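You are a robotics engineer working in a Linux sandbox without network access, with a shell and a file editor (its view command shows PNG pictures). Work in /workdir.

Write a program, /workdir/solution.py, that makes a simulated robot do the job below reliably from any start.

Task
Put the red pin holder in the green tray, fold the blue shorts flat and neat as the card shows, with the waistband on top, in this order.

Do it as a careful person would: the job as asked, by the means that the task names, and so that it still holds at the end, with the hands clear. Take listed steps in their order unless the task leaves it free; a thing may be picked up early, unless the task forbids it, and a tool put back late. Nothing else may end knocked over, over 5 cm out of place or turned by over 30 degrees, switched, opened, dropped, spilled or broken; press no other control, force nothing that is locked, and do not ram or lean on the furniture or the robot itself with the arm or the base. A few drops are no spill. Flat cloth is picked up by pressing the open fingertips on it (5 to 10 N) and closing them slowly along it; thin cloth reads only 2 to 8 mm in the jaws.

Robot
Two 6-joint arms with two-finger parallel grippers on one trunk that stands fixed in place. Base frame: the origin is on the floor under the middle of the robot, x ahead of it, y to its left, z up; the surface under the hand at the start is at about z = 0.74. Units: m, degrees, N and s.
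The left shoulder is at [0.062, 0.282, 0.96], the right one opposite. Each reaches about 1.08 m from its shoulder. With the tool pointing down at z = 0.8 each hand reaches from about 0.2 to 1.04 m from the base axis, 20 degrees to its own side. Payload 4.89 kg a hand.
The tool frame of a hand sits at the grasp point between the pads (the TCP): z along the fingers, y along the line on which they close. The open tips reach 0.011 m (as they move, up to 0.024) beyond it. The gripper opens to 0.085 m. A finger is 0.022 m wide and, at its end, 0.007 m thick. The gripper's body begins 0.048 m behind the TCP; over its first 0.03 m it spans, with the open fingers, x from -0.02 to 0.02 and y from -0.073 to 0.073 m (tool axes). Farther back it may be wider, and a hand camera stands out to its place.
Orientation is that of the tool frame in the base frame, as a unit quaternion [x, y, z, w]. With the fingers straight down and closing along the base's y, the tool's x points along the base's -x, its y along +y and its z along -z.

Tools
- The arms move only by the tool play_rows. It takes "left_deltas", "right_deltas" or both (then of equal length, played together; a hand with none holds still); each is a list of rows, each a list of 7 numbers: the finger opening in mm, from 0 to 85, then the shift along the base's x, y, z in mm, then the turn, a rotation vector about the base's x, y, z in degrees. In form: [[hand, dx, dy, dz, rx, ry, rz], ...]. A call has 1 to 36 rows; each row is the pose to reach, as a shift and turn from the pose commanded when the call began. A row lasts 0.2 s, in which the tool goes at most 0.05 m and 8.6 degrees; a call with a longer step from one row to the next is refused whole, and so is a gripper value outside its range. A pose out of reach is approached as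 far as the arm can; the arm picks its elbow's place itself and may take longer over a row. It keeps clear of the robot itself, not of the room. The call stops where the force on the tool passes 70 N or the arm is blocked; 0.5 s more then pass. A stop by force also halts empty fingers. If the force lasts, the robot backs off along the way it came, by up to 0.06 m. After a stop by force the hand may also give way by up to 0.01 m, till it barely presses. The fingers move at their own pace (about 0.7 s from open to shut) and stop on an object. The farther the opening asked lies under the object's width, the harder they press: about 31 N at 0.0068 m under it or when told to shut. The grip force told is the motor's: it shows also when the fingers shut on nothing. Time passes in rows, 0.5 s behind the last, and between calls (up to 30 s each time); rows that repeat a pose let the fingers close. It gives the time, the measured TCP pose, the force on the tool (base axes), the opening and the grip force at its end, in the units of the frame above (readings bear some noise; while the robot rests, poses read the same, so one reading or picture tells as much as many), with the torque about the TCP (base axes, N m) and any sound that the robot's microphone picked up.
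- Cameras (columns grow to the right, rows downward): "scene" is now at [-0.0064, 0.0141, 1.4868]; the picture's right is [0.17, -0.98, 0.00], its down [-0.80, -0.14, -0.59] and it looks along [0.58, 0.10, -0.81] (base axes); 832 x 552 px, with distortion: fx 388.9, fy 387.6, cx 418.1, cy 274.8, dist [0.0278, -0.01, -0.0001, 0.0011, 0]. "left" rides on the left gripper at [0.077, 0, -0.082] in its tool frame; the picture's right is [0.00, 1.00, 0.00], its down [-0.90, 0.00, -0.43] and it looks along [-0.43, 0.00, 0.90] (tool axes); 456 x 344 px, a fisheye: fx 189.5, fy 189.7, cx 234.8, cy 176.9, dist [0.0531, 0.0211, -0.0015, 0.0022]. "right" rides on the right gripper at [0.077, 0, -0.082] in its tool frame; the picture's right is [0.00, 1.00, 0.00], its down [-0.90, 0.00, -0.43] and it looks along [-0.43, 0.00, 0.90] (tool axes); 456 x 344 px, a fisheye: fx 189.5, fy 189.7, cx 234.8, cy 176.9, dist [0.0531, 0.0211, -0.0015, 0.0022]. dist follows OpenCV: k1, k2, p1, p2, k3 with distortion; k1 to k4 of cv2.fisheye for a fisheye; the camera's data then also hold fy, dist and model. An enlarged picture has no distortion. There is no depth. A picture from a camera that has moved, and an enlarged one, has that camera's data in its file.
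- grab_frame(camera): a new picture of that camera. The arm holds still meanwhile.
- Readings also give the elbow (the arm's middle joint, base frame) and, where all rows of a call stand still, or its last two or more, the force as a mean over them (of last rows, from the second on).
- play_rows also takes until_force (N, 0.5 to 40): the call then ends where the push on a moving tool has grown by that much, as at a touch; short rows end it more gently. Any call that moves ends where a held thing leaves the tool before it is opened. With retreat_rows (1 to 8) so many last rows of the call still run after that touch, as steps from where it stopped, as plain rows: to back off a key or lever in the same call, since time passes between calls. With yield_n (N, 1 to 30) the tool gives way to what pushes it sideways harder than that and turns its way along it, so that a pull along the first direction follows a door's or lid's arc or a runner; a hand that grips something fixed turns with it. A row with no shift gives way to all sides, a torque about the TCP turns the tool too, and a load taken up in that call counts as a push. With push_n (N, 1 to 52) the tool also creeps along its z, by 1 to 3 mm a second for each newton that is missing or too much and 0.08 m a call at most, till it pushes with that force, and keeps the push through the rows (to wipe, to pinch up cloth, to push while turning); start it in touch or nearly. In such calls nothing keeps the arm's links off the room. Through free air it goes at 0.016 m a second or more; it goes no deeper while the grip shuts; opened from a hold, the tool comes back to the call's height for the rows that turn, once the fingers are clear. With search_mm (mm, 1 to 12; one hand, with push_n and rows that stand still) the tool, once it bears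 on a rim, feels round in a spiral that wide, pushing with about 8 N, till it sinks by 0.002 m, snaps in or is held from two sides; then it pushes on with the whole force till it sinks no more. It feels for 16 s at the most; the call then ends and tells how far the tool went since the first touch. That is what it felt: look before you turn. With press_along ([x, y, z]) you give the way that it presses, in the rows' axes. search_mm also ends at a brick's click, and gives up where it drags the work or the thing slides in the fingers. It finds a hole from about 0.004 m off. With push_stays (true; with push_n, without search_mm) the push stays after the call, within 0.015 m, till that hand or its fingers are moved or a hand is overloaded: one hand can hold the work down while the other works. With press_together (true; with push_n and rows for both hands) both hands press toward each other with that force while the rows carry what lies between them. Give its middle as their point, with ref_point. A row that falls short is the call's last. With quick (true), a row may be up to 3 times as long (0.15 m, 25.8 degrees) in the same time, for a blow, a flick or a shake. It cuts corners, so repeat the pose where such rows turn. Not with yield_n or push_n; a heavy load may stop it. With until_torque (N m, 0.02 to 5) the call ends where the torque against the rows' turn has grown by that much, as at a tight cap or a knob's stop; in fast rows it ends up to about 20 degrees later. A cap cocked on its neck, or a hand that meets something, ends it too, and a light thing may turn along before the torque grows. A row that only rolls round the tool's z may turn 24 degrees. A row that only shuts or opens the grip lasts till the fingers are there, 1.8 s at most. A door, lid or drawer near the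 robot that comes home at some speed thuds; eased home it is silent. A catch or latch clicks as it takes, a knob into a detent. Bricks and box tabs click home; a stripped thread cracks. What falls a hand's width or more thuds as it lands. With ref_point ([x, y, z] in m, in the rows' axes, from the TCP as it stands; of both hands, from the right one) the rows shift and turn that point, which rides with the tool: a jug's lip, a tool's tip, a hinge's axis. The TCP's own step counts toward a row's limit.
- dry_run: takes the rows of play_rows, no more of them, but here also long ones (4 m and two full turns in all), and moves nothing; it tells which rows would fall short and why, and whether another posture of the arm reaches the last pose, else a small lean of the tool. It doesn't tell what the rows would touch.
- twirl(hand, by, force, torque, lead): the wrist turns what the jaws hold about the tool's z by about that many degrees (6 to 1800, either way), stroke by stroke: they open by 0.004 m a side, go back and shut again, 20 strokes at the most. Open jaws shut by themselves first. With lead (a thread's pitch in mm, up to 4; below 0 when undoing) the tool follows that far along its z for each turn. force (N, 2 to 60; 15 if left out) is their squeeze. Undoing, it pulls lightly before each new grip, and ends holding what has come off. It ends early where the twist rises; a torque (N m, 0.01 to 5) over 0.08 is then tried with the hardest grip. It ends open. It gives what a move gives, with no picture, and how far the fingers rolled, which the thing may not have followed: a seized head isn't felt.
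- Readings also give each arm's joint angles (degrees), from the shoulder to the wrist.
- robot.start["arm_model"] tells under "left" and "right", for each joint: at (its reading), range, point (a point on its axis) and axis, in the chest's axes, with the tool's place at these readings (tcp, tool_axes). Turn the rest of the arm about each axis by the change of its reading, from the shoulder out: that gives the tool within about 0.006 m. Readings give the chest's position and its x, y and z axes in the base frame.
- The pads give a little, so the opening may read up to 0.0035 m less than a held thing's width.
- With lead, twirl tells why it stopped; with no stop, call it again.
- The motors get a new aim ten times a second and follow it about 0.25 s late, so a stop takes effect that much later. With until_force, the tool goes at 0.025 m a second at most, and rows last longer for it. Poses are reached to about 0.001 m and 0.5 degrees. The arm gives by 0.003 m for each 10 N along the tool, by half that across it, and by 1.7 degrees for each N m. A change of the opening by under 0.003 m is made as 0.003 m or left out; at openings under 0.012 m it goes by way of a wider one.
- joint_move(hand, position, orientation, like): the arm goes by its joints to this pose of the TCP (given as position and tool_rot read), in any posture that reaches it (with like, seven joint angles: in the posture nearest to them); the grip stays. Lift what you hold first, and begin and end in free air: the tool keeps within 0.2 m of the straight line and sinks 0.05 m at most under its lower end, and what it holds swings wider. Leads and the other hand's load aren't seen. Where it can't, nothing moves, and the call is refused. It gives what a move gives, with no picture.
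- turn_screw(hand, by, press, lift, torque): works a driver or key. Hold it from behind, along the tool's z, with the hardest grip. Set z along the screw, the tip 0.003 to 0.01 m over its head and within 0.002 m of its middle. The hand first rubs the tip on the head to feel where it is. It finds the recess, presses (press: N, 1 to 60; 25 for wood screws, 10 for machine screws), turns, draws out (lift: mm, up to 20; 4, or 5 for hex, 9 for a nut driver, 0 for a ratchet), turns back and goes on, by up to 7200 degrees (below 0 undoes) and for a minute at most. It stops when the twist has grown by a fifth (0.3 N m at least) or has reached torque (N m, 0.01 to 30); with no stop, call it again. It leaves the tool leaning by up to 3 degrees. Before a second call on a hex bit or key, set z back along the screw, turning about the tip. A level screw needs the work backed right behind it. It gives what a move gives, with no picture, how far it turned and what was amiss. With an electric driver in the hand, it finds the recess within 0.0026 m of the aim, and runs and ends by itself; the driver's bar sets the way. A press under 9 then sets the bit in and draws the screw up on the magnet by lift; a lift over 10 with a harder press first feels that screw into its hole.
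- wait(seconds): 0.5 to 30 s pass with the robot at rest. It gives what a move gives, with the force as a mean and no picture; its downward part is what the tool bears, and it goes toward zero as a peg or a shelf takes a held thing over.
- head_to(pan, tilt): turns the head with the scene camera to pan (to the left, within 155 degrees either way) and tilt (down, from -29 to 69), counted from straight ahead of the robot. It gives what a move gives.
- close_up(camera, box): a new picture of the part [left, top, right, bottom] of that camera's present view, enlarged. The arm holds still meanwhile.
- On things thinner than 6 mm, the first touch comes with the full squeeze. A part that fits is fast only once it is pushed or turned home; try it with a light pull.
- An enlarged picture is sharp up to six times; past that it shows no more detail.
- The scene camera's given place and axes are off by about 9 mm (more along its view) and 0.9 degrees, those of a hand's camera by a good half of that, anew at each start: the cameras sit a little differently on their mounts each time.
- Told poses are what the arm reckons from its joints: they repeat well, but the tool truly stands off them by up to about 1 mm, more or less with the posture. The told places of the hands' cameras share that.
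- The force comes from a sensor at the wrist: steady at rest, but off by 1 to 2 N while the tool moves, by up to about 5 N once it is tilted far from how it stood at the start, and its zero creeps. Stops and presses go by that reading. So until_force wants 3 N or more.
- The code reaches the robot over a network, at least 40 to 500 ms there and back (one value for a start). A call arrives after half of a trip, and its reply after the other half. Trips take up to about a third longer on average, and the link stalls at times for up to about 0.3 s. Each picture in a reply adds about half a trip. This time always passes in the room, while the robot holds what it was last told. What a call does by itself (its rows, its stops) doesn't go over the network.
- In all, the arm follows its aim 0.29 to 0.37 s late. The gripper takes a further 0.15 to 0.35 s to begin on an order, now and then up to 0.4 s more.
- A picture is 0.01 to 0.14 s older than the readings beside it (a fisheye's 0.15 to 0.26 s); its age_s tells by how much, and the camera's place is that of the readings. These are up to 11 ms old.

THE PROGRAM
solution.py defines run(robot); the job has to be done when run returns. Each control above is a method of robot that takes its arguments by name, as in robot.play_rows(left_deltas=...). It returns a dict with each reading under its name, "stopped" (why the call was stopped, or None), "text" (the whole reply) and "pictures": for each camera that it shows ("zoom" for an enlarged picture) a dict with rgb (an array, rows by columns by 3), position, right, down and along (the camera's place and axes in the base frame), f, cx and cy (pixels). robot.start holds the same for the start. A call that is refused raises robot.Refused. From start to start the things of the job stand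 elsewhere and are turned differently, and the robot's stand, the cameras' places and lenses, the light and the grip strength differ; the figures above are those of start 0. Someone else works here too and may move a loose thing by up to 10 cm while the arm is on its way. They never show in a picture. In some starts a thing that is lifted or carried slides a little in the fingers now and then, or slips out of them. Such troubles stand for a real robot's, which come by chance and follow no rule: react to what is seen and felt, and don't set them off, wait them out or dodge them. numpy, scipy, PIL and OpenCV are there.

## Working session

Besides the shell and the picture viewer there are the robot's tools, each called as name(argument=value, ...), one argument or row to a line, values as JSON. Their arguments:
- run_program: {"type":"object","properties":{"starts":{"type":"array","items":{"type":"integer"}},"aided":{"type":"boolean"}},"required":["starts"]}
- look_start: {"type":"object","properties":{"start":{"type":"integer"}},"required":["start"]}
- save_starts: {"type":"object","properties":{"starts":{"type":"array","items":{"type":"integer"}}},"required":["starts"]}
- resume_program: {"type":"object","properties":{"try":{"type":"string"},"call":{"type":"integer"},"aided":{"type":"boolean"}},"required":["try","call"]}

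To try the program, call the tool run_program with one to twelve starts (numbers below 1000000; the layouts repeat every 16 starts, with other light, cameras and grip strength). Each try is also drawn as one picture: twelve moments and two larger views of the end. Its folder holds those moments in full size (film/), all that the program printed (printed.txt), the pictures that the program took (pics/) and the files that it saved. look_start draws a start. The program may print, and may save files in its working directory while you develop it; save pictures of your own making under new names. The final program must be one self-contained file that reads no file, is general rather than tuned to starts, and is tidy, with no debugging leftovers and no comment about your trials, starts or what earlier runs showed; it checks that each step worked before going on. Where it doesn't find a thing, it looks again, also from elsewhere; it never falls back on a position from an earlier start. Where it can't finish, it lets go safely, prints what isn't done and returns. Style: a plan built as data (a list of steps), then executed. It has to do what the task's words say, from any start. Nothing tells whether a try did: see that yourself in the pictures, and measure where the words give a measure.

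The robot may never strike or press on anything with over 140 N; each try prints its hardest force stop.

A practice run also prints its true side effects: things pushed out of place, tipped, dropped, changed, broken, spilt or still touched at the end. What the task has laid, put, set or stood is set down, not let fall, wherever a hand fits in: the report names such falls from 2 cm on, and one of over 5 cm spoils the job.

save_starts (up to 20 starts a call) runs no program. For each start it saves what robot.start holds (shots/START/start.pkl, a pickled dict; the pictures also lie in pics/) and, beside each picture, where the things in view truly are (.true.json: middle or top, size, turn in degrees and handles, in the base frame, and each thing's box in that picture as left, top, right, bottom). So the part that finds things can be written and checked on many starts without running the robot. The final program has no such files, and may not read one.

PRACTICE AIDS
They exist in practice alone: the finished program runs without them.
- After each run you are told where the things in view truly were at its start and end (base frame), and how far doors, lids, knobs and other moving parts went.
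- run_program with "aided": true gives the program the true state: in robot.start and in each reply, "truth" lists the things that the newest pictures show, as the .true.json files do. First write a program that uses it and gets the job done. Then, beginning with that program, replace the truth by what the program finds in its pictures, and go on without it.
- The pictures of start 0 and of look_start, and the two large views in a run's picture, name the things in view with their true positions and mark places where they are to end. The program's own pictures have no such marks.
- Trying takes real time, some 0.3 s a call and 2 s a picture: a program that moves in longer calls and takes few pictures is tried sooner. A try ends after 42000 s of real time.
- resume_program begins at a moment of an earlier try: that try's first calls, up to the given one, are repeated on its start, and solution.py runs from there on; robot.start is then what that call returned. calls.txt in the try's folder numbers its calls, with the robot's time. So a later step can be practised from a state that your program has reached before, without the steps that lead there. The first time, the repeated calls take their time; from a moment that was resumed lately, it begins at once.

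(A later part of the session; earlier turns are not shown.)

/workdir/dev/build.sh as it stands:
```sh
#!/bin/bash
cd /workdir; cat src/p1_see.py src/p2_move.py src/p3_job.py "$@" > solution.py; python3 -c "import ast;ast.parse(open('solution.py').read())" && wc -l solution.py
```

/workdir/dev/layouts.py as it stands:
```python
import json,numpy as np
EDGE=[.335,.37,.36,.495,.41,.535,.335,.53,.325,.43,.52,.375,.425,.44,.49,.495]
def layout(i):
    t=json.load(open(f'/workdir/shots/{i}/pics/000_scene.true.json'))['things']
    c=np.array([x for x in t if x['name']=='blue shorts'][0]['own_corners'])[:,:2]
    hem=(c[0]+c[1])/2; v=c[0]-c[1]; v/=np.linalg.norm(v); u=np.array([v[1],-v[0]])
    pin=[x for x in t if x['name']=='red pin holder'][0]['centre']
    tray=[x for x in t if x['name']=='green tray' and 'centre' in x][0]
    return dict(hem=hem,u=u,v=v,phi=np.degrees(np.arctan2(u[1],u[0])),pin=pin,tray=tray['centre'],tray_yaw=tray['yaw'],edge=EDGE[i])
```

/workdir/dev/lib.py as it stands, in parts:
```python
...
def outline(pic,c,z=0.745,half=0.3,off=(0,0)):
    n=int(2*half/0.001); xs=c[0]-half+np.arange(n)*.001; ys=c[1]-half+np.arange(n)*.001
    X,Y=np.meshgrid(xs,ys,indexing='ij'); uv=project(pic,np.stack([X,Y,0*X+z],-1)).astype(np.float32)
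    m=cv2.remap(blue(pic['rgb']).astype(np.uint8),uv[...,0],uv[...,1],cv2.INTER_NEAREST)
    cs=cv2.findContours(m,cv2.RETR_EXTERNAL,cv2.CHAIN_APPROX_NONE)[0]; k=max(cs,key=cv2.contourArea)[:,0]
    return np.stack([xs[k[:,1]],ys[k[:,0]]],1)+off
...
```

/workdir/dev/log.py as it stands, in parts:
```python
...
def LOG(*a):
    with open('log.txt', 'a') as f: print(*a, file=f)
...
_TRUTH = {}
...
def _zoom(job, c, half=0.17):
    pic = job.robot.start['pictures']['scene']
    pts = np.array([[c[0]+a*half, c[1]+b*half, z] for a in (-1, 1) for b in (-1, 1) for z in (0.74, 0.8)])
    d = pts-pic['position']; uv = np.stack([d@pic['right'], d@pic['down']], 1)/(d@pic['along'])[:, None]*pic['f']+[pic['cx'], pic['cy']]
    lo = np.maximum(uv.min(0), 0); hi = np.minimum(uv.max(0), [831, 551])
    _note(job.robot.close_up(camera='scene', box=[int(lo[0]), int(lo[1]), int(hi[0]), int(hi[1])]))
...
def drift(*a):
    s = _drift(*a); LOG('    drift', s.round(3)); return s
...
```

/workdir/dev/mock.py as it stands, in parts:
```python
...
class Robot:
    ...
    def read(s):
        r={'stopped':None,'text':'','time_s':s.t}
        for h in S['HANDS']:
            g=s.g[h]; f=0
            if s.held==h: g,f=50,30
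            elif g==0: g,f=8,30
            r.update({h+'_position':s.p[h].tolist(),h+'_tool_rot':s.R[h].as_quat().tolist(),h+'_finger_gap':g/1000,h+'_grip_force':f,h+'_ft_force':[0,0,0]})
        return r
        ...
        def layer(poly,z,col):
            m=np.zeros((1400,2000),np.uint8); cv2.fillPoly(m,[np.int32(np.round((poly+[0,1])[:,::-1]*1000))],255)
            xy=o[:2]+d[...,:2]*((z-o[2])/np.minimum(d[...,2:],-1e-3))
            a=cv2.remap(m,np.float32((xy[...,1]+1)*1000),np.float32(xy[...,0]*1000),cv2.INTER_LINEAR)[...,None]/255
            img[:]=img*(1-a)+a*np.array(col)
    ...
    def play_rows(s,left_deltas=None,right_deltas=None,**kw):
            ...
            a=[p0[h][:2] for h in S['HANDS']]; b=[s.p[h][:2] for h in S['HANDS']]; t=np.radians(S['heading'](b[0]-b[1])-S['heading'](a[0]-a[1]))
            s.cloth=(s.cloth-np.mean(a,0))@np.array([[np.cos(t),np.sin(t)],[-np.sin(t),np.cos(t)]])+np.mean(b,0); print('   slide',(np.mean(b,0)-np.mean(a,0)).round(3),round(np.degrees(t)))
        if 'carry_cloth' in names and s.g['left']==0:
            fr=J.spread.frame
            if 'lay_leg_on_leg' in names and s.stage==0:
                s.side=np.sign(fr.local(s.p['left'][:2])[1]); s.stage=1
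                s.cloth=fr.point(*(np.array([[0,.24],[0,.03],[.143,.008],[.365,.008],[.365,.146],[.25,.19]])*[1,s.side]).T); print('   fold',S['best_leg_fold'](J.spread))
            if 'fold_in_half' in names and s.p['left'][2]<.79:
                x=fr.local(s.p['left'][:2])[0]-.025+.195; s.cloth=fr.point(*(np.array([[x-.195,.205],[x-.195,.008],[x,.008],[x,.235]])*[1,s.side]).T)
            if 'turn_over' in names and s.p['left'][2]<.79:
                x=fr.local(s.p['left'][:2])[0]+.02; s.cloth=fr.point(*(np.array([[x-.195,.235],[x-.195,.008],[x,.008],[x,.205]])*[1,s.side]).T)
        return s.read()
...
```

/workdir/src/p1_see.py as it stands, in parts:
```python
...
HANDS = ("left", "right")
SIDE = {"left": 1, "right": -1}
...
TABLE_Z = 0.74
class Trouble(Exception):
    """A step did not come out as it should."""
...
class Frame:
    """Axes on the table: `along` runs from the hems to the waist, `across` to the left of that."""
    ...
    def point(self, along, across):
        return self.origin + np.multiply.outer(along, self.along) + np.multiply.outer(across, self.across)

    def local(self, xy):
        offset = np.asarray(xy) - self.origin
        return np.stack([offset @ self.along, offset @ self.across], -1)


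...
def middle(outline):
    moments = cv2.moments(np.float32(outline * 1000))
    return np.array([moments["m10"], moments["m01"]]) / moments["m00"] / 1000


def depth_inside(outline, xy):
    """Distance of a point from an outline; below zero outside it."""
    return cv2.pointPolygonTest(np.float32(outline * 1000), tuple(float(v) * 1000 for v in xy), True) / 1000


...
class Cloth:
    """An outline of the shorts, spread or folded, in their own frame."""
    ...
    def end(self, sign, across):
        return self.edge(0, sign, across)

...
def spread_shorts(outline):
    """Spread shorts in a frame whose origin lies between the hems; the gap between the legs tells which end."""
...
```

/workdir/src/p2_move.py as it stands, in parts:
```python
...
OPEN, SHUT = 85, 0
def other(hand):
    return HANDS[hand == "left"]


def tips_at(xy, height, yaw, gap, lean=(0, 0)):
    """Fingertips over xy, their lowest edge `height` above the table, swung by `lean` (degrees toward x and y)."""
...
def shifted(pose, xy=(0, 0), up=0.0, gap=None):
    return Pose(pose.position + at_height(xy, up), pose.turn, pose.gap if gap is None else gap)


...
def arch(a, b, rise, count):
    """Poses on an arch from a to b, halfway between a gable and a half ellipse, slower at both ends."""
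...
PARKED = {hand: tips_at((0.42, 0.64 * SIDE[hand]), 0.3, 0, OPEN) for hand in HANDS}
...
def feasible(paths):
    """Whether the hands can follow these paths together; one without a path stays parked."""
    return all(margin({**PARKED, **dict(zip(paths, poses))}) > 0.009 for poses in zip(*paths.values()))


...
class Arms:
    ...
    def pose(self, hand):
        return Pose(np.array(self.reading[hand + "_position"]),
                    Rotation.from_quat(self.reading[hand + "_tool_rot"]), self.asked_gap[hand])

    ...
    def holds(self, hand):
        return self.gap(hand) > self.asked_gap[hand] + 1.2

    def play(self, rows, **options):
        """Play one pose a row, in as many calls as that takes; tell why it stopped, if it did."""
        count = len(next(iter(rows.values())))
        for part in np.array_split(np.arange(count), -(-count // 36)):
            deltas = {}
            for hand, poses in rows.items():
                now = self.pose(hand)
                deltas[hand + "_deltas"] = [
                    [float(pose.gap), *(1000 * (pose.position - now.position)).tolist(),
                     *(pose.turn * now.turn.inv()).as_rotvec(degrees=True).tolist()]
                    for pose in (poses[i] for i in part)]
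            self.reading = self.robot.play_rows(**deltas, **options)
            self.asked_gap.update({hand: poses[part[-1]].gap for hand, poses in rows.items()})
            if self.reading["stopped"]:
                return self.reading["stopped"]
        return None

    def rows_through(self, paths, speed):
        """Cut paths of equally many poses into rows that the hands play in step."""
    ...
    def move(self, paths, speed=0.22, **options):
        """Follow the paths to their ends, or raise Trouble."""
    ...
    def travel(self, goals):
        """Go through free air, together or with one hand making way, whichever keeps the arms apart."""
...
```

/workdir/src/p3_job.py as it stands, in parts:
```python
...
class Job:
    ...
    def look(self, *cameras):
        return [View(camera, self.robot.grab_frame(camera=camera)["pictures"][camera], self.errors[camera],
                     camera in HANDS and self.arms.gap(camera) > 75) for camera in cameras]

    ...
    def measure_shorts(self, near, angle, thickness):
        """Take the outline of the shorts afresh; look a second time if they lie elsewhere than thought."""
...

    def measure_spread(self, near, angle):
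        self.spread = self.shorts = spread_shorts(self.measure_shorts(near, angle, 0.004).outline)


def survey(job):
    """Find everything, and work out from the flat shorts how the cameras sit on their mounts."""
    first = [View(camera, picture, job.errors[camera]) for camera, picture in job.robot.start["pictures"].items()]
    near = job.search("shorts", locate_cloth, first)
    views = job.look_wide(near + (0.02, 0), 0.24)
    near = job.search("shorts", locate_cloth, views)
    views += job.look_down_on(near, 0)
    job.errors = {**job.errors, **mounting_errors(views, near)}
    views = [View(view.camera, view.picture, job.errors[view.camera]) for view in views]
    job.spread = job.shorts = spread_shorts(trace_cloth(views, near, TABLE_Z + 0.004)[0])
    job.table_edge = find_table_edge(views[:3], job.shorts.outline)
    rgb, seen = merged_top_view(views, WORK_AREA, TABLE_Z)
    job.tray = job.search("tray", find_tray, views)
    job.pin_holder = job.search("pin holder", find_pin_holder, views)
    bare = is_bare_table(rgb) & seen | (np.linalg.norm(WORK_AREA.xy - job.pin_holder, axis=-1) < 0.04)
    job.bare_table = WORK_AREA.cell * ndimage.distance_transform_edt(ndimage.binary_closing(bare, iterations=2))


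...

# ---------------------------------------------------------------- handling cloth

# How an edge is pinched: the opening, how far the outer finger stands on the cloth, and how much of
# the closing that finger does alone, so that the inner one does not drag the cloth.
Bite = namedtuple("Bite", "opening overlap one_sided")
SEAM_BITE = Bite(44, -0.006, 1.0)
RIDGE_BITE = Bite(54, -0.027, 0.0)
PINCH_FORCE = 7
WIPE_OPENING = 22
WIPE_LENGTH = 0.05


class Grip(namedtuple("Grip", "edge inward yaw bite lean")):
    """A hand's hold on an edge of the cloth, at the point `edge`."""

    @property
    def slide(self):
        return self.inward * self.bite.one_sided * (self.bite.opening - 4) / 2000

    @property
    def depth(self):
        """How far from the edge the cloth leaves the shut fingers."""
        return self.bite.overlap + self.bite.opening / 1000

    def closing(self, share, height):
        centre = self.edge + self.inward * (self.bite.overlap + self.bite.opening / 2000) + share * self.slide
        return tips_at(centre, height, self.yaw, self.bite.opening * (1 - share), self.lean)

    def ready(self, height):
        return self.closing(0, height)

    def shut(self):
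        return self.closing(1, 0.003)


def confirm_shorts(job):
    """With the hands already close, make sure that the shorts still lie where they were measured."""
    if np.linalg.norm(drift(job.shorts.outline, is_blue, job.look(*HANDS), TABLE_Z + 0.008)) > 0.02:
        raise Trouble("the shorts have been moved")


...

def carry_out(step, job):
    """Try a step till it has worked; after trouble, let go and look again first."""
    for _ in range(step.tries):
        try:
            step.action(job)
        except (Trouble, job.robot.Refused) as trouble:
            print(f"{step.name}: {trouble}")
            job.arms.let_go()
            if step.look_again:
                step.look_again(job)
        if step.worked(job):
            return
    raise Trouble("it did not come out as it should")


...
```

View /workdir/v/a.png

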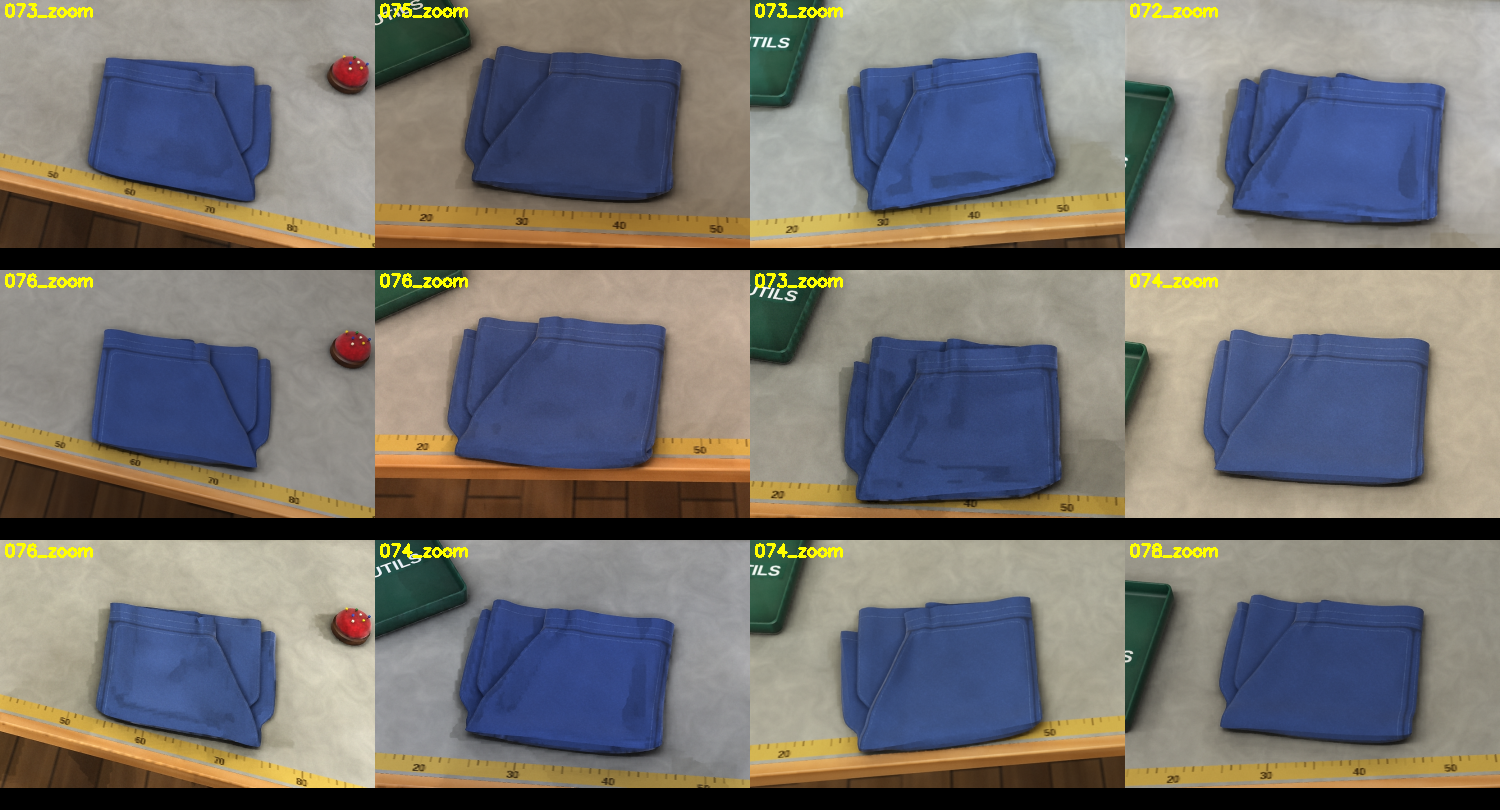

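```bash
cd /workdir
python3 - <<'EOF'
import glob,re
for name in ('lay_leg_on_leg','fold_in_half'):
    out=[]
    for d in sorted(glob.glob('/workdir/runs/01[13]*')):
        L=[l for l in open(d+'/log.txt') if re.match(r'(%s>)+pinch t'%name,l)]
        for l in L:
            g=re.findall(r'g([\d.]+)/(-?\d+)',l)
            if min(float(a) for a,b in g)<35: out.append(d.split('start')[-1]+':'+','.join('%s/%s'%x for x in g)+('!' if 'stopped' in l else ''))
    print(name,' '.join(out))
EOF
grep -h "drift" runs/01[13]*/log.txt | sort | uniq -c | sort -rn | head -20; grep "seen:" runs/013_start113/log.txt
```

```text
lay_leg_on_leg 32:5.4/22,4.8/20 33:6.8/22,3.6/30 34:6.7/27,3.5/31 35:6.8/23,6.8/30 36:7.1/14,3.6/31 37:4.3/22,3.6/21 38:7.9/17,4.0/8 39:8.1/22,5.6/16 40:8.4/9,4.5/7 41:8.4/6,3.6/31 42:5.3/24,3.4/34 59:4.4/36,2.4/31 59:8.4/6,3.6/37 102:7.6/20,6.0/14 104:8.0/14,4.0/16 112:4.8/16,3.5/24 113:7.7/19,3.7/23 118:8.4/8,3.2/37 120:8.4/7,4.0/8 128:7.1/4,3.6/24 129:7.3/25,3.8/7 134:6.7/32,3.3/38 136:8.3/6,8.0/5 96:7.6/14,3.6/27 97:7.6/19,3.6/18
fold_in_half 32:8.5/10,6.5/27 33:6.8/5,2.9/30 34:7.5/7,6.7/24 35:6.8/5,6.8/6 36:7.6/19,8.8/31 37:7.9/16,7.6/18 38:7.9/20,8.3/22 40:7.6/42,6.7/34 41:7.5/18,7.5/19 59:8.8/33,7.6/33 102:7.9/20,8.9/9 104:7.6/14,8.0/16 112:8.3/16,9.3/17 113:8.1/18,9.6/24 118:8.4/17,8.8/12 120:8.4/10,8.4/12 128:8.3/15,7.1/18 129:6.6/25,7.7/22 134:8.1/10,7.8/31 136:9.9/30,8.0/31 96:7.2/12,8.6/9 97:7.2/19,6.8/20
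     38     drift [0. 0.]
     11     drift [0.004 0.   ]
      7     drift [0.    0.004]
      4     drift [ 0.    -0.004]
      2     drift [0.004 0.004]
      2     drift [-0.004  0.   ]
      1     drift [0.008 0.   ]
      1     drift [-0.008  0.   ]
    seen: middle [0.595 0.056] angle -4.4 width 0.243 length 0.374 area 0.0714
    seen: middle [0.48  0.062] angle -4.3 width 0.235 length 0.190 area 0.0415
    seen: middle [0.478 0.06 ] angle -4.8 width 0.238 length 0.193 area 0.0428
```

```bash
cd /workdir; python3 - <<'EOF'
s=open('src/p3_job.py').read()
head=s[:s.index("# ---------------------------------------------------------------- handling cloth")]
tail='''# ---------------------------------------------------------------- handling cloth

# A way to pinch: the opening, how far inside the chosen point the fingers' middle starts, how far it moves on
# as they close (so that the inner finger can stand still), and the least that the shut jaws must read.
Bite = namedtuple("Bite", "opening inset slide least_gap")
SEAM_BITE = Bite(44, 0.016, 0.020, 2.6)
RIDGE_BITE = Bite(68, 0.0, 0.0, 7.5)
PINCH_FORCES = (7, 10, 5)


class Grip(namedtuple("Grip", "point inward yaw bite lean")):
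    """A hand's hold on the cloth at a point."""

    def closing(self, share, height):
        centre = self.point + self.inward * (self.bite.inset + share * self.bite.slide)
        return tips_at(centre, height, self.yaw, self.bite.opening * (1 - share), self.lean)

    def ready(self, height):
        return self.closing(0, height)

    def shut(self):
        return self.closing(1, 0.003)


def confirm_shorts(job):
    """With the hands already close, make sure that the shorts still lie where they were measured."""
    if np.linalg.norm(drift(job.shorts.outline, is_blue, job.look(*HANDS), TABLE_Z + 0.008)) > 0.02:
        raise Trouble("the shorts have been moved")


def rub(arms, grips, shares, height, force):
    """Work the pressing fingers along the cloth; a slight creep keeps the rows at an even pace."""
    rows = {hand: [shifted(grip.closing(share, height), 0.0002 * (i - 5) * grip.inward)
                   for i, share in enumerate(shares)] for hand, grip in grips.items()}
    if arms.play(rows, push_n=force, press_along=[0, 0, -1]):
        arms.play({hand: [shifted(arms.pose(hand), gap=rows[hand][-1].gap)] for hand in grips})


def pinch(job, grips, thickness):
    """Press the open fingertips on the cloth and close them along it, till each hand has every layer."""
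    arms = job.arms
    arms.travel({hand: grip.ready(thickness + 0.035) for hand, grip in grips.items()})
    confirm_shorts(job)
    arms.move({hand: [grip.ready(thickness)] for hand, grip in grips.items()}, speed=0.08)
    shares = np.linspace(0, 1, max(grip.bite.opening for grip in grips.values()) // 7 + 1).tolist()
    for force in PINCH_FORCES:
        rub(arms, grips, [0] * 5 + shares + [1, 1], thickness, force)
        grips = {hand: grip for hand, grip in grips.items() if arms.thickness_held(hand) < grip.bite.least_gap}
        if not grips:
            return
        rub(arms, grips, shares[::-1], 0.003, 5)
        arms.move({hand: [grip.ready(thickness)] for hand, grip in grips.items()}, speed=0.08)
    raise Trouble("the fingers did not catch the cloth")


def carry_cloth(arms, paths, speed):
    arms.move(paths, speed)
    if not all(arms.holds(hand) for hand in paths):
        raise Trouble("the cloth slipped out of the fingers")


def pats(pressed, gap):
    """Down to each of these poses from above, and up again."""
    return [shifted(pose, up=up, gap=gap) for pose in pressed for up in (0.036, 0, 0, 0.036)]


def find_shorts_again(job):
    shorts = job.measure_shorts(job.shorts.middle, job.shorts.frame.angle, 0.008)
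    if shorts.area > 0.88 * job.spread.area:
        job.spread = job.shorts = spread_shorts(shorts.outline)


# ---------------------------------------------------------------- step 1 of the card: leg on leg

# For each pinched corner: which end of the shorts it is at, how far out that end is measured, how far from the
# end the fingers stand, and how far inside the other leg's edge and how high they let go.
Corner = namedtuple("Corner", "end out from_end inside height")
WAIST_CORNER = Corner(1, 0.12, 0.021, 0.040, 0.013)
HEM_CORNER = Corner(-1, 0.21, 0.017, 0.047, 0.011)
LAND_AHEAD = 0.003
LegFold = namedtuple("LegFold", "side grips paths smoothing")


def smooth_corner(landing, outward):
    """From where a corner is laid: open, stroke the pinched strip out flat, and pat it down."""
    opened = shifted(landing, gap=22)
    return ([opened, shifted(opened, 0.05 * outward), shifted(opened, 0.05 * outward, 0.03)]
            + pats((shifted(landing, way * outward, -0.008) for way in (0.010, 0.028)), 4))


def leg_fold(shorts, side, far_lean, far_end_lean, near_lean, steps):
    """The hand on that side takes the waist's corner, the other one the hem's; both go over to the other leg."""
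    frame, far = shorts.frame, HANDS[side < 0]
    grips, paths, smoothing = {}, {}, {}
    for hand, corner, lean, end_lean in ((far, WAIST_CORNER, far_lean, far_end_lean),
                                         (other(far), HEM_CORNER, near_lean, 0)):
        along = shorts.end(corner.end, corner.out * side) - corner.end * corner.from_end
        grip = Grip(frame.point(along, shorts.side(side, along)), -side * frame.across, frame.angle, SEAM_BITE,
                    lean * frame.along)
        goal = frame.point(along + LAND_AHEAD, shorts.side(-side, along) + side * corner.inside)
        landing = tips_at(goal, corner.height, frame.angle, SHUT, end_lean * frame.along)
        rise = 0.43 * np.linalg.norm(landing.position - grip.shut().position)
        grips[hand], paths[hand] = grip, arch(grip.shut(), landing, rise, steps)
        smoothing[hand] = smooth_corner(landing, grip.inward)
    return LegFold(side, grips, paths, smoothing)


def leg_fold_choices(shorts):
    """The ways to lay leg on leg, each with a cost that grows with the lean of the hands."""
    return [(2 * far + far_end + 2 * near + 5 * (side * shorts.middle[1] < 0), (side, far, far_end, near))
            for side, far, far_end, near in itertools.product((1, -1), (0, 10, 20), (0, 10, 20, 30), (0, 10, 20, 30))
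            if far_end >= far]


def can_fold_leg(shorts, choice):
    fold = leg_fold(shorts, *choice, steps=7)
    return feasible({hand: [grip.ready(0.045), *fold.smoothing[hand][1:4]] + fold.paths[hand]
                     for hand, grip in fold.grips.items()})


def best_leg_fold(shorts):
    return next((choice for _, choice in sorted(leg_fold_choices(shorts)) if can_fold_leg(shorts, choice)), None)


def best_place(job):
    """Where on the table, near its front edge and clear of the tray, the shorts are easiest to fold."""
    shorts = job.spread
    x = min(max(job.table_edge + 0.003, 0.40), shorts.frame.origin[0])
    room = min(0.035, cdist(shorts.outline, job.tray.outline).min(), -depth_inside(shorts.outline, job.tray.middle))
    choices = []
    for shift in np.arange(-0.1, 0.11, 0.02):
        frame = Frame((x, shorts.frame.origin[1] + shift), 0)
        placed = Cloth(frame.point(*shorts.points.T), frame)
        if abs(shift) < 0.005 or max(depth_inside(job.tray.outline, p) for p in placed.outline[::8]) < -room:
            choices += [(cost + 300 * abs(shift), choice, placed) for cost, choice in leg_fold_choices(placed)]
    for _, choice, placed in sorted(choices, key=lambda item: item[0]):
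        if can_fold_leg(placed, choice):
            return placed.frame
    raise Trouble("there is no place where the hands can fold the shorts")


def slide_shorts(job):
    """Press the fingertips on each leg and draw the shorts, flat as they lie, to a better place."""
    arms, old, new = job.arms, job.spread.frame, best_place(job)
    if np.linalg.norm(new.origin - old.origin) > 0.015 or best_leg_fold(job.spread) is None:
        def on_legs(frame, height):
            return {hand: tips_at(frame.point(0.04, 0.17 * SIDE[hand]), height, frame.angle, 50) for hand in HANDS}

        arms.travel(on_legs(old, 0.06))
        confirm_shorts(job)
        arms.move({hand: [pose] for hand, pose in on_legs(old, 0.008).items()}, speed=0.1)
        rows = arms.rows_through({hand: [pose] for hand, pose in on_legs(new, 0.008).items()}, 0.06)
        arms.play({hand: [arms.pose(hand)] * 5 + rows[hand] for hand in HANDS}, push_n=5)
        arms.move({hand: [shifted(arms.pose(hand), up=0.05)] for hand in HANDS})
        old = new
    near = old.point(*job.spread.centre)
    job.spread = job.shorts = spread_shorts(job.measure_shorts(near, old.angle, 0.004).outline)
    job.slid = True


def within_reach(job):
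    return job.slid and best_leg_fold(job.spread) is not None


def lay_leg_on_leg(job):
    """Carry the two outer corners of one side over to those of the other."""
    if job.shorts is not job.spread:
        raise Trouble("the shorts lie neither spread out nor leg on leg")
    if not within_reach(job):
        slide_shorts(job)
    shorts, choice = job.spread, best_leg_fold(job.spread)
    if choice is None:
        raise Trouble("the shorts are out of reach")
    fold = leg_fold(shorts, *choice, steps=24)
    job.open_side = -fold.side
    pinch(job, fold.grips, 0.010)
    carry_cloth(job.arms, fold.paths, 0.22)
    job.arms.play(job.arms.rows_through(fold.smoothing, 0.08))
    job.measure_shorts(shorts.frame.point(shorts.centre[0], 0.1 * job.open_side), shorts.frame.angle, 0.008)


def leg_on_leg(job):
    return (abs(job.shorts.width - job.spread.width / 2) < 0.03 and abs(job.shorts.length - job.spread.length) < 0.03
            and abs(job.shorts.area / job.spread.area - 0.5) < 0.08)


# ---------------------------------------------------------------- steps 2 and 3: hems to the waist, waistband on top

CARD_WIDTH, CARD_LENGTH, CARD_TOLERANCE = 0.22, 0.20, 0.02
RIDGE_INSET = 0.018
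RIDGE_SLANT = 1.7               # swings the wide hems in under the narrower waist

# Ways of the fingertips from the fold line: toward the waist, height, lean toward the waist, opening.
HANG_UP = [(0.0, 0.033, 0, SHUT), (0.0, 0.10, 0, SHUT), (0.03, 0.185, 5, SHUT), (0.13, 0.185, 15, SHUT)]
LAY_OVER = [(0.08, 0.145, 20, SHUT), (-0.035, 0.06, 30, SHUT), (-0.09, 0.02, 30, SHUT), (-0.12, 0.012, 30, SHUT)]
SLIP_OUT = [(-0.12, 0.004, 30, 20), (-0.17, 0.004, 30, 20), (-0.18, 0.06, 30, 20)]


def fold_in_half(job):
    """Lift the shorts by their middle till the hems hang against the waist, and lay them over, hems under."""
    if not leg_on_leg(job):
        raise Trouble("the shorts lie neither leg on leg nor folded in half")
    halved, open_side = job.shorts, job.open_side
    inner = halved.side(-open_side, halved.high[0] - 0.03) + 0.07 * open_side
    halfway = (halved.end(1, inner) + halved.end(-1, inner + 0.05 * open_side)) / 2
    frame = Frame(halved.frame.point(halfway, inner), halved.frame.angle - open_side * RIDGE_SLANT)
    shorts = Cloth(halved.outline, frame)
    grips = {hand: Grip(frame.point(0, shorts.side(side, 0) - side * RIDGE_INSET), frame.along,
                        frame.angle - 90 * side, RIDGE_BITE, (0, 0)) for hand, side in SIDE.items()}

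    def paths(way):
        return {hand: [tips_at(grip.point + ahead * frame.along, height, grip.yaw, gap, lean * frame.along)
                       for ahead, height, lean, gap in way] for hand, grip in grips.items()}

    pinch(job, grips, 0.012)
    carry_cloth(job.arms, paths(HANG_UP), 0.12)
    carry_cloth(job.arms, paths(LAY_OVER), 0.12)
    job.arms.move(paths(SLIP_OUT), speed=0.07)
    job.measure_shorts(frame.point(-0.055, shorts.centre[1]), frame.angle, 0.012)


def folded_in_half(job):
    return job.shorts.length < CARD_LENGTH + 0.05 and job.shorts.width < CARD_WIDTH + 0.05


def press_flat(job):
    """Pat down the fold, the spine and the waistband, where the cloth stands highest."""
    shorts, frame, spine_side = job.shorts, job.shorts.frame, -job.open_side
    hand = HANDS[int(shorts.middle[1] < 0)]
    spine = shorts.side(spine_side, shorts.centre[0]) - 0.014 * spine_side
    loose = shorts.side(-spine_side, shorts.low[0] + 0.025) + 0.018 * spine_side
    spots = [(shorts.end(-1, across) + 0.015, across) for across in np.linspace(loose, spine, 7)]
    spots += [(along, spine) for along in np.linspace(shorts.low[0] + 0.045, shorts.high[0] - 0.05, 4)]
    spots += [(shorts.end(1, across) - 0.02, across) for across in np.linspace(spine, spine - 0.122 * spine_side, 5)]
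    path = pats((tips_at(frame.point(*spot), 0.002, frame.angle, 10) for spot in spots), 10)
    job.arms.travel({**PARKED, hand: shifted(path[0], up=0.02)})
    job.arms.move({hand: path}, speed=0.1)
    job.pressed = True
    job.measure_shorts(shorts.middle, frame.angle, 0.010)


def flat_and_to_size(job):
    return job.pressed and np.allclose((job.shorts.width, job.shorts.length), (CARD_WIDTH, CARD_LENGTH),
                                       rtol=0, atol=CARD_TOLERANCE)


# ---------------------------------------------------------------- the plan

Step = namedtuple("Step", "name action worked look_again tries")
PLAN = [
    Step("look over the table", survey, surveyed, None, 2),
    Step("put the pin holder in the tray", move_pin_holder, pin_holder_in_tray, find_pin_holder_again, 7),
    Step("bring the shorts within reach", slide_shorts, within_reach, find_shorts_again, 3),
    Step("lay one leg on the other", lay_leg_on_leg, leg_on_leg, find_shorts_again, 3),
    Step("fold the hems to the waist and turn the waistband up", fold_in_half, folded_in_half, find_shorts_again, 3),
    Step("press the shorts flat, to the card's size", press_flat, flat_and_to_size, find_shorts_again, 2),
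]


'''+s[s.index("def carry_out(step, job):"):]
old=head[head.index("\n    def measure_spread"):head.index("\n\ndef survey")]
head=head.replace(old,"")
open('src/p3_job.py','w').write(head+tail)

s=open('src/p2_move.py').read()
s=s.replace('''    def play(self, rows, **options):''','''    def thickness_held(self, hand):
        """The opening, plus what cloth gives under the first few newtons of the grip."""
        return self.gap(hand) + min(self.reading[hand + "_grip_force"], 12) / 10

    def play(self, rows, **options):''')
open('src/p2_move.py','w').write(s)
s=open('dev/mock.py').read()
s=s.replace("x=fr.local(s.p['left'][:2])[0]-.025+.195","x=fr.local(s.p['left'][:2])[0]-.02+.195")
open('dev/mock.py','w').write(s)
EOF
sed -n 45,62p src/p3_job.py
cat > dev/v5.py <<'EOF'
def _top(job, what):
    _zoom(job, job.shorts.middle, 0.13); t = _TRUTH['shorts']
    LOG('    pat', what, 'z', [round(1000 * (q[2] - .74)) for q in t['own_corners'][2:]], 'neck', round(1000 * (t['neck'][2] - .74)), 'top', round(1000 * (t['top_z'] - .74)))
_press = press_flat
def press_flat(job):
    _top(job, 'before'); _press(job); _top(job, 'after')
    shorts, frame, spine_side = job.shorts, job.shorts.frame, -job.open_side
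    hand = HANDS[int(shorts.middle[1] < 0)]
    spine = shorts.side(spine_side, shorts.centre[0]) - 0.014 * spine_side
    loose = shorts.side(-spine_side, shorts.low[0] + 0.025) + 0.018 * spine_side
    groups = {'waist2': [(shorts.end(1, a) - 0.012, a) for a in np.linspace(spine - 0.108 * spine_side, spine - 0.015 * spine_side, 4)],
              'fold2': [(shorts.end(-1, a) + 0.035, a) for a in np.linspace(loose + 0.015 * spine_side, spine - 0.015 * spine_side, 6)],
              'spine2': [(a, spine - 0.02 * spine_side) for a in np.linspace(shorts.low[0] + 0.06, shorts.high[0] - 0.04, 4)]}
    names = list(groups); names = names[START % 3:] + names[:START % 3]
    for name in names:
        path = pats((tips_at(frame.point(*spot), 0.002, frame.angle, 10) for spot in groups[name]), 10)
        job.arms.travel({**PARKED, hand: shifted(path[0], up=0.02)})
        job.arms.move({hand: path + [shifted(path[-1], (0, .05 * SIDE[hand]), 0.08)]}, speed=0.12); _top(job, name)
PLAN[-1] = PLAN[-1]._replace(action=press_flat, tries=1)
EOF
python3 dev/mock.py 2>&1 | grep -v "^layout\|slide\|fold (\|^Done" | cut -c1-170; dev/build.sh dev/log.py dev/v5.py
```

```text
            raise Trouble(f"the {name} is not to be seen")
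        return found

    def measure_shorts(self, near, angle, thickness):
        """Take the outline of the shorts afresh; look a second time if they lie elsewhere than thought."""
        for _ in range(2):
            views = self.look_down_on(near, angle)
            outline, _ = trace_cloth(views, near, TABLE_Z + thickness)
            expected, near = near, self.search("shorts", locate_cloth, views) if outline is None else middle(outline)
            if outline is not None and np.linalg.norm(near - expected) < 0.05:
                break
        if outline is None:
            raise Trouble("the shorts are not to be seen")
        self.shorts = Cloth(outline, Frame(near, square_angle(outline, angle)))
        return self.shorts


def survey(job):
   sim 118 s, 32 calls, cpu 3.4 worst (0.039, ['move', 'travel', 'pick_pin_holder'], [0.6, -0.27, 0.85], [0.42, -0.64, 1.05]) x 0.392 0.588 edge 0.335 waist0 0.73
   sim 119 s, 32 calls, cpu 3.6 worst (0.009, ['move', 'move_pin_holder', 'carry_out'], [0.42, 0.64, 1.05], [0.68, 0.29, 0.86]) x 0.433 0.637 edge 0.37 waist0 0.768
   sim 144 s, 43 calls, cpu 4.4 worst (0.024, ['move', 'travel', 'pick_pin_holder'], [0.69, -0.21, 0.85], [0.42, -0.64, 1.05]) x 0.428 0.624 edge 0.36 waist0 0.862
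   sim 147 s, 43 calls, cpu 4.6 worst (0.012, ['move', 'travel', 'pinch'], [0.53, -0.26, 0.81], [0.86, -0.17, 0.81]) x 0.547 0.742 edge 0.495 waist0 0.921
   sim 128 s, 36 calls, cpu 3.5 worst (0.012, ['move', 'travel', 'pick_pin_holder'], [0.73, -0.26, 0.86], [0.42, -0.64, 1.05]) x 0.457 0.652 edge 0.41 waist0 0.89
   sim 144 s, 43 calls, cpu 4.9 worst (0.01, ['move', 'carry_cloth', 'lay_leg_on_leg'], [0.56, -0.32, 0.83], [0.89, -0.25, 0.81]) x 0.587 0.782 edge 0.535 waist0 0.954
   sim 118 s, 32 calls, cpu 3.6 worst (0.019, ['move', 'move_pin_holder', 'carry_out'], [0.42, 0.64, 1.05], [0.62, 0.33, 0.86]) x 0.378 0.593 edge 0.335 waist0 0.733
   sim 146 s, 43 calls, cpu 4.7 worst (0.011, ['lay_leg_on_leg', 'carry_out', 'run'], [0.57, 0.22, 0.78], [0.89, 0.15, 0.78]) x 0.582 0.777 edge 0.53 waist0 0.92
   sim 117 s, 32 calls, cpu 3.4 worst (0.045, ['move', 'carry_cloth', 'lay_leg_on_leg'], [0.42, -0.17, 0.9], [0.75, -0.15, 0.84]) x 0.441 0.652 edge 0.325 waist0 0.774
   sim 130 s, 36 calls, cpu 3.4 worst (0.01, ['lay_leg_on_leg', 'carry_out', 'run'], [0.47, 0.19, 0.81], [0.8, 0.12, 0.81]) x 0.482 0.677 edge 0.43 waist0 0.898
   sim 147 s, 43 calls, cpu 4.3 worst (0.01, ['move', 'move_pin_holder', 'carry_out'], [0.42, 0.64, 1.05], [0.62, 0.29, 0.85]) x 0.572 0.767 edge 0.52 waist0 1.007
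   sim 144 s, 43 calls, cpu 4.1 worst (0.021, ['lay_leg_on_leg', 'carry_out', 'run'], [0.75, -0.16, 0.81], [0.42, -0.24, 0.81]) x 0.43 0.625 edge 0.375 waist0 0.822
   sim 144 s, 43 calls, cpu 4.3 worst (0.009, ['move', 'move_pin_holder', 'carry_out'], [0.42, 0.64, 1.05], [0.7, 0.22, 0.85]) x 0.477 0.672 edge 0.425 waist0 0.881
   sim 128 s, 36 calls, cpu 3.8 worst (0.02, ['lay_leg_on_leg', 'carry_out', 'run'], [0.8, -0.15, 0.81], [0.48, -0.22, 0.81]) x 0.487 0.682 edge 0.44 waist0 0.888
   sim 145 s, 43 calls, cpu 4.4 worst (0.013, ['move', 'travel', 'pinch'], [0.85, 0.19, 0.81], [0.53, 0.27, 0.81]) x 0.537 0.732 edge 0.49 waist0 0.934
   sim 135 s, 39 calls, cpu 4.3 worst (0.011, ['move', 'travel', 'pinch'], [0.87, 0.29, 0.81], [0.53, 0.35, 0.81]) x 0.557 0.761 edge 0.495 waist0 0.894
1142 solution.py
```

run_program(
  starts=[146,147,148,149,151,153,154,155,156,157,158,159],
  aided=true,
)

```text
start 146: the program ran to its end; ended at 219 s after 86 calls; force stops 0; side effects: none; picture: runs/014_start146/film.png
truly, at the start (base frame, m): red pin holder middle [0.71, -0.298, 0.758], turned 135.0 degrees; green tray top [0.666, 0.484, 0.744], turned -55.0 degrees; blue shorts middle [0.678, 0.059, 0.743], its own corners (two of the hem, then the upper outer ends) [[0.492, 0.295, 0.748], [0.502, -0.185, 0.748], [0.864, -0.085, 0.748], [0.857, 0.207, 0.752]], the middle of its top edge [0.861, 0.063, 0.742], 100% lying open; green tray middle [0.666, 0.484, 0.752], turned -55.0 degrees; paper bag pack middle [0.985, -0.31, 0.755], turned -88.0 degrees
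truly, at the end (base frame, m): red pin holder middle [0.668, 0.484, 0.762], turned 135.0 degrees; green tray top [0.666, 0.484, 0.744], turned -55.0 degrees; blue shorts middle [0.529, -0.048, 0.749], its own corners (two of the hem, then the upper outer ends) [[0.618, -0.163, 0.741], [0.646, -0.155, 0.749], [0.62, -0.088, 0.749], [0.611, -0.081, 0.767]], the middle of its top edge [0.608, 0.055, 0.753], 31% lying open; green tray middle [0.666, 0.484, 0.752], turned -55.0 degrees
Done: the folded shorts are 0.231 m wide and 0.203 m long.
real 2374 s

start 147: the program ran to its end; ended at 180 s after 85 calls; force stops 0; side effects: none; picture: runs/014_start147/film.png
truly, at the start (base frame, m): red pin holder middle [0.834, -0.552, 0.758], turned -67.0 degrees; green tray top [0.759, 0.307, 0.744], turned -115.0 degrees; blue shorts middle [0.737, -0.089, 0.743], its own corners (two of the hem, then the upper outer ends) [[0.569, 0.16, 0.748], [0.543, -0.318, 0.748], [0.91, -0.245, 0.753], [0.924, 0.045, 0.758]], the middle of its top edge [0.918, -0.099, 0.749], 100% lying open; green tray middle [0.759, 0.307, 0.752], turned -115.0 degrees
truly, at the end (base frame, m): red pin holder middle [0.761, 0.305, 0.762], turned -67.0 degrees; green tray top [0.759, 0.307, 0.744], turned -115.0 degrees; blue shorts middle [0.602, 0.066, 0.749], its own corners (two of the hem, then the upper outer ends) [[0.722, 0.17, 0.747], [0.689, 0.168, 0.741], [0.688, 0.089, 0.767], [0.697, 0.105, 0.749]], the middle of its top edge [0.683, -0.041, 0.75], 31% lying open
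Done: the folded shorts are 0.223 m wide and 0.204 m long.
real 2215 s

start 148: the program ran to its end; ended at 183 s after 75 calls; force stops 0; side effects: none; picture: runs/014_start148/film.png
truly, at the start (base frame, m): red pin holder middle [0.735, -0.261, 0.758], turned -48.0 degrees; green tray top [0.76, 0.371, 0.744], turned -115.0 degrees; blue shorts middle [0.701, 0.002, 0.743], its own corners (two of the hem, then the upper outer ends) [[0.578, 0.276, 0.748], [0.471, -0.192, 0.748], [0.846, -0.182, 0.748], [0.911, 0.103, 0.751]], the middle of its top edge [0.88, -0.038, 0.742], 100% lying open; green tray middle [0.76, 0.371, 0.752], turned -115.0 degrees
truly, at the end (base frame, m): red pin holder middle [0.764, 0.37, 0.762], turned -49.0 degrees; green tray top [0.76, 0.371, 0.744], turned -115.0 degrees; blue shorts middle [0.557, -0.032, 0.749], its own corners (two of the hem, then the upper outer ends) [[0.654, -0.142, 0.742], [0.684, -0.134, 0.749], [0.649, -0.063, 0.749], [0.644, -0.05, 0.767]], the middle of its top edge [0.623, 0.083, 0.746], 32% lying open
Done: the folded shorts are 0.229 m wide and 0.203 m long.
real 2184 s

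start 149: the program ran to its end; ended at 190 s after 85 calls; force stops 0; side effects: none; picture: runs/014_start149/film.png
truly, at the start (base frame, m): red pin holder middle [0.879, -0.487, 0.758], turned -41.0 degrees; green tray top [0.83, 0.261, 0.744], turned -107.0 degrees; blue shorts middle [0.77, -0.152, 0.743], its own corners (two of the hem, then the upper outer ends) [[0.572, 0.074, 0.748], [0.607, -0.405, 0.748], [0.963, -0.286, 0.748], [0.941, 0.005, 0.752]], the middle of its top edge [0.953, -0.139, 0.742], 100% lying open
truly, at the end (base frame, m): red pin holder middle [0.835, 0.261, 0.762], turned -41.0 degrees; green tray top [0.83, 0.261, 0.744], turned -107.0 degrees; blue shorts middle [0.674, -0.006, 0.749], its own corners (two of the hem, then the upper outer ends) [[0.795, 0.104, 0.745], [0.751, 0.088, 0.741], [0.746, 0.045, 0.773], [0.766, 0.042, 0.75]], the middle of its top edge [0.764, -0.092, 0.757], 31% lying open
Done: the folded shorts are 0.221 m wide and 0.218 m long.
real 2252 s

start 151: the program ran to its end; ended at 196 s after 79 calls; force stops 0; side effects: none; picture: runs/014_start151/film.png
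truly, at the start (base frame, m): red pin holder middle [0.914, -0.33, 0.758], turned 86.0 degrees; green tray top [0.772, 0.423, 0.744], turned -61.0 degrees; blue shorts middle [0.736, -0.026, 0.743], its own corners (two of the hem, then the upper outer ends) [[0.564, 0.221, 0.748], [0.546, -0.259, 0.748], [0.913, -0.18, 0.748], [0.923, 0.112, 0.752]], the middle of its top edge [0.919, -0.033, 0.742], 100% lying open; green tray middle [0.772, 0.423, 0.752], turned -61.0 degrees
truly, at the end (base frame, m): red pin holder middle [0.774, 0.424, 0.762], turned 86.0 degrees; green tray top [0.772, 0.423, 0.744], turned -61.0 degrees; blue shorts middle [0.687, 0.08, 0.749], its own corners (two of the hem, then the upper outer ends) [[0.809, 0.181, 0.749], [0.779, 0.188, 0.742], [0.77, 0.11, 0.769], [0.778, 0.121, 0.752]], the middle of its top edge [0.765, -0.026, 0.751], 31% lying open
Done: the folded shorts are 0.226 m wide and 0.205 m long.
real 2247 s

start 153: the program ran to its end; ended at 169 s after 74 calls; force stops 0; side effects: none; picture: runs/014_start153/film.png
truly, at the start (base frame, m): red pin holder middle [0.812, -0.385, 0.758], turned -174.0 degrees; green tray top [0.618, 0.301, 0.744], turned -104.0 degrees; blue shorts middle [0.713, -0.059, 0.743], its own corners (two of the hem, then the upper outer ends) [[0.547, 0.192, 0.748], [0.518, -0.287, 0.748], [0.886, -0.217, 0.748], [0.904, 0.074, 0.751]], the middle of its top edge [0.896, -0.07, 0.742], 100% lying open; green tray middle [0.618, 0.301, 0.752], turned -104.0 degrees
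truly, at the end (base frame, m): red pin holder middle [0.62, 0.302, 0.762], turned -173.0 degrees; green tray top [0.618, 0.301, 0.744], turned -104.0 degrees; blue shorts middle [0.581, 0.058, 0.749], its own corners (two of the hem, then the upper outer ends) [[0.698, 0.166, 0.751], [0.669, 0.167, 0.741], [0.661, 0.095, 0.769], [0.671, 0.106, 0.752]], the middle of its top edge [0.666, -0.042, 0.751], 31% lying open
Done: the folded shorts are 0.224 m wide and 0.205 m long.
real 2150 s

start 154: the program ran to its end; ended at 224 s after 106 calls; force stops 0; side effects: none; picture: runs/014_start154/film.png
truly, at the start (base frame, m): red pin holder middle [0.933, -0.275, 0.758], turned -171.0 degrees; green tray top [0.823, 0.359, 0.744], turned -81.0 degrees; blue shorts middle [0.823, -0.012, 0.743], its own corners (two of the hem, then the upper outer ends) [[0.642, 0.228, 0.748], [0.642, -0.252, 0.748], [1.006, -0.16, 0.748], [1.005, 0.132, 0.752]], the middle of its top edge [1.006, -0.012, 0.742], 100% lying open; green tray middle [0.823, 0.359, 0.752], turned -81.0 degrees
truly, at the end (base frame, m): red pin holder middle [0.827, 0.361, 0.762], turned -174.0 degrees; green tray top [0.823, 0.359, 0.744], turned -81.0 degrees; blue shorts middle [0.653, 0.082, 0.749], its own corners (two of the hem, then the upper outer ends) [[0.779, 0.179, 0.747], [0.75, 0.195, 0.743], [0.738, 0.106, 0.775], [0.745, 0.114, 0.751]], the middle of its top edge [0.724, -0.031, 0.752], 32% lying open
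put the pin holder in the tray: the fingers missed the pin holder
Done: the folded shorts are 0.234 m wide and 0.204 m long.
real 2403 s

start 155: the program ran to its end; ended at 220 s after 85 calls; force stops 0; side effects: none; picture: runs/014_start155/film.png
truly, at the start (base frame, m): red pin holder middle [0.74, -0.312, 0.758], turned -28.0 degrees; green tray top [0.663, 0.395, 0.744], turned -53.0 degrees; blue shorts middle [0.638, 0.025, 0.743], its own corners (two of the hem, then the upper outer ends) [[0.432, 0.244, 0.748], [0.483, -0.233, 0.748], [0.835, -0.103, 0.748], [0.804, 0.188, 0.752]], the middle of its top edge [0.82, 0.044, 0.742], 100% lying open; green tray middle [0.663, 0.395, 0.752], turned -53.0 degrees
truly, at the end (base frame, m): red pin holder middle [0.667, 0.394, 0.762], turned -27.0 degrees; green tray top [0.663, 0.395, 0.744], turned -53.0 degrees; blue shorts middle [0.495, -0.099, 0.749], its own corners (two of the hem, then the upper outer ends) [[0.579, -0.217, 0.741], [0.596, -0.22, 0.753], [0.592, -0.132, 0.75], [0.578, -0.131, 0.766]], the middle of its top edge [0.58, 0.003, 0.753], 30% lying open
Done: the folded shorts are 0.225 m wide and 0.195 m long.
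real 2395 s

start 156: the program ran to its end; ended at 200 s after 85 calls; force stops 0; side effects: none; picture: runs/014_start156/film.png
truly, at the start (base frame, m): red pin holder middle [0.829, -0.295, 0.758], turned 56.0 degrees; green tray top [0.641, 0.367, 0.744], turned -72.0 degrees; blue shorts middle [0.695, -0.057, 0.743], its own corners (two of the hem, then the upper outer ends) [[0.551, 0.207, 0.748], [0.481, -0.268, 0.748], [0.854, -0.23, 0.748], [0.896, 0.059, 0.752]], the middle of its top edge [0.876, -0.084, 0.742], 100% lying open; green tray middle [0.641, 0.367, 0.752], turned -72.0 degrees
truly, at the end (base frame, m): red pin holder middle [0.643, 0.369, 0.762], turned 56.0 degrees; green tray top [0.641, 0.367, 0.744], turned -72.0 degrees; blue shorts middle [0.539, 0.059, 0.749], its own corners (two of the hem, then the upper outer ends) [[0.643, 0.176, 0.747], [0.621, 0.17, 0.741], [0.627, 0.091, 0.767], [0.634, 0.105, 0.752]], the middle of its top edge [0.629, -0.043, 0.748], 30% lying open
Done: the folded shorts are 0.223 m wide and 0.198 m long.
real 2237 s

start 157: the program ran to its end; ended at 174 s after 74 calls; force stops 0; side effects: none; picture: runs/014_start157/film.png
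truly, at the start (base frame, m): red pin holder middle [0.583, -0.306, 0.758], turned 96.0 degrees; green tray top [0.617, 0.427, 0.744], turned -70.0 degrees; blue shorts middle [0.703, 0.031, 0.743], its own corners (two of the hem, then the upper outer ends) [[0.505, 0.257, 0.748], [0.54, -0.222, 0.748], [0.896, -0.103, 0.748], [0.874, 0.188, 0.752]], the middle of its top edge [0.886, 0.044, 0.742], 100% lying open; green tray middle [0.617, 0.427, 0.752], turned -70.0 degrees
truly, at the end (base frame, m): red pin holder middle [0.619, 0.427, 0.762], turned 98.0 degrees; green tray top [0.617, 0.427, 0.744], turned -70.0 degrees; blue shorts middle [0.576, -0.087, 0.749], its own corners (two of the hem, then the upper outer ends) [[0.662, -0.208, 0.742], [0.687, -0.202, 0.748], [0.664, -0.131, 0.75], [0.659, -0.116, 0.766]], the middle of its top edge [0.658, 0.017, 0.749], 32% lying open; green tray middle [0.617, 0.427, 0.752], turned -70.0 degrees
Done: the folded shorts are 0.232 m wide and 0.204 m long.
real 2134 s

start 158: the program ran to its end; ended at 184 s after 85 calls; force stops 0; side effects: none; picture: runs/014_start158/film.png
truly, at the start (base frame, m): red pin holder middle [0.818, -0.18, 0.758], turned -12.0 degrees; green tray top [0.816, 0.411, 0.744], turned -90.0 degrees; blue shorts middle [0.751, 0.074, 0.743], its own corners (two of the hem, then the upper outer ends) [[0.565, 0.31, 0.748], [0.574, -0.169, 0.748], [0.936, -0.07, 0.748], [0.93, 0.222, 0.751]], the middle of its top edge [0.934, 0.078, 0.742], 100% lying open; green tray middle [0.816, 0.411, 0.752], turned -90.0 degrees
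truly, at the end (base frame, m): red pin holder middle [0.82, 0.41, 0.762], turned -13.0 degrees; green tray top [0.816, 0.411, 0.744], turned -90.0 degrees; blue shorts middle [0.604, -0.066, 0.749], its own corners (two of the hem, then the upper outer ends) [[0.692, -0.175, 0.741], [0.714, -0.187, 0.752], [0.703, -0.094, 0.752], [0.689, -0.078, 0.765]], the middle of its top edge [0.676, 0.051, 0.746], 31% lying open
Done: the folded shorts are 0.237 m wide and 0.193 m long.
real 2160 s

start 159: the program ran to its end; ended at 198 s after 86 calls; force stops 0; side effects: none; picture: runs/014_start159/film.png
truly, at the start (base frame, m): red pin holder middle [0.884, -0.362, 0.758], turned 19.0 degrees; green tray top [0.705, 0.488, 0.744], turned -76.0 degrees; blue shorts middle [0.71, 0.141, 0.743], its own corners (two of the hem, then the upper outer ends) [[0.519, 0.373, 0.748], [0.539, -0.106, 0.748], [0.899, 0.001, 0.748], [0.886, 0.293, 0.752]], the middle of its top edge [0.893, 0.149, 0.742], 100% lying open; green tray middle [0.705, 0.488, 0.752], turned -76.0 degrees
truly, at the end (base frame, m): red pin holder middle [0.708, 0.489, 0.762], turned 19.0 degrees; green tray top [0.705, 0.488, 0.744], turned -76.0 degrees; blue shorts middle [0.593, 0.028, 0.749], its own corners (two of the hem, then the upper outer ends) [[0.676, -0.097, 0.743], [0.691, -0.096, 0.753], [0.689, -0.007, 0.751], [0.676, -0.005, 0.766]], the middle of its top edge [0.678, 0.129, 0.753], 31% lying open; green tray middle [0.705, 0.488, 0.752], turned -76.0 degrees
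Done: the folded shorts are 0.228 m wide and 0.194 m long.
real 2115 s
```

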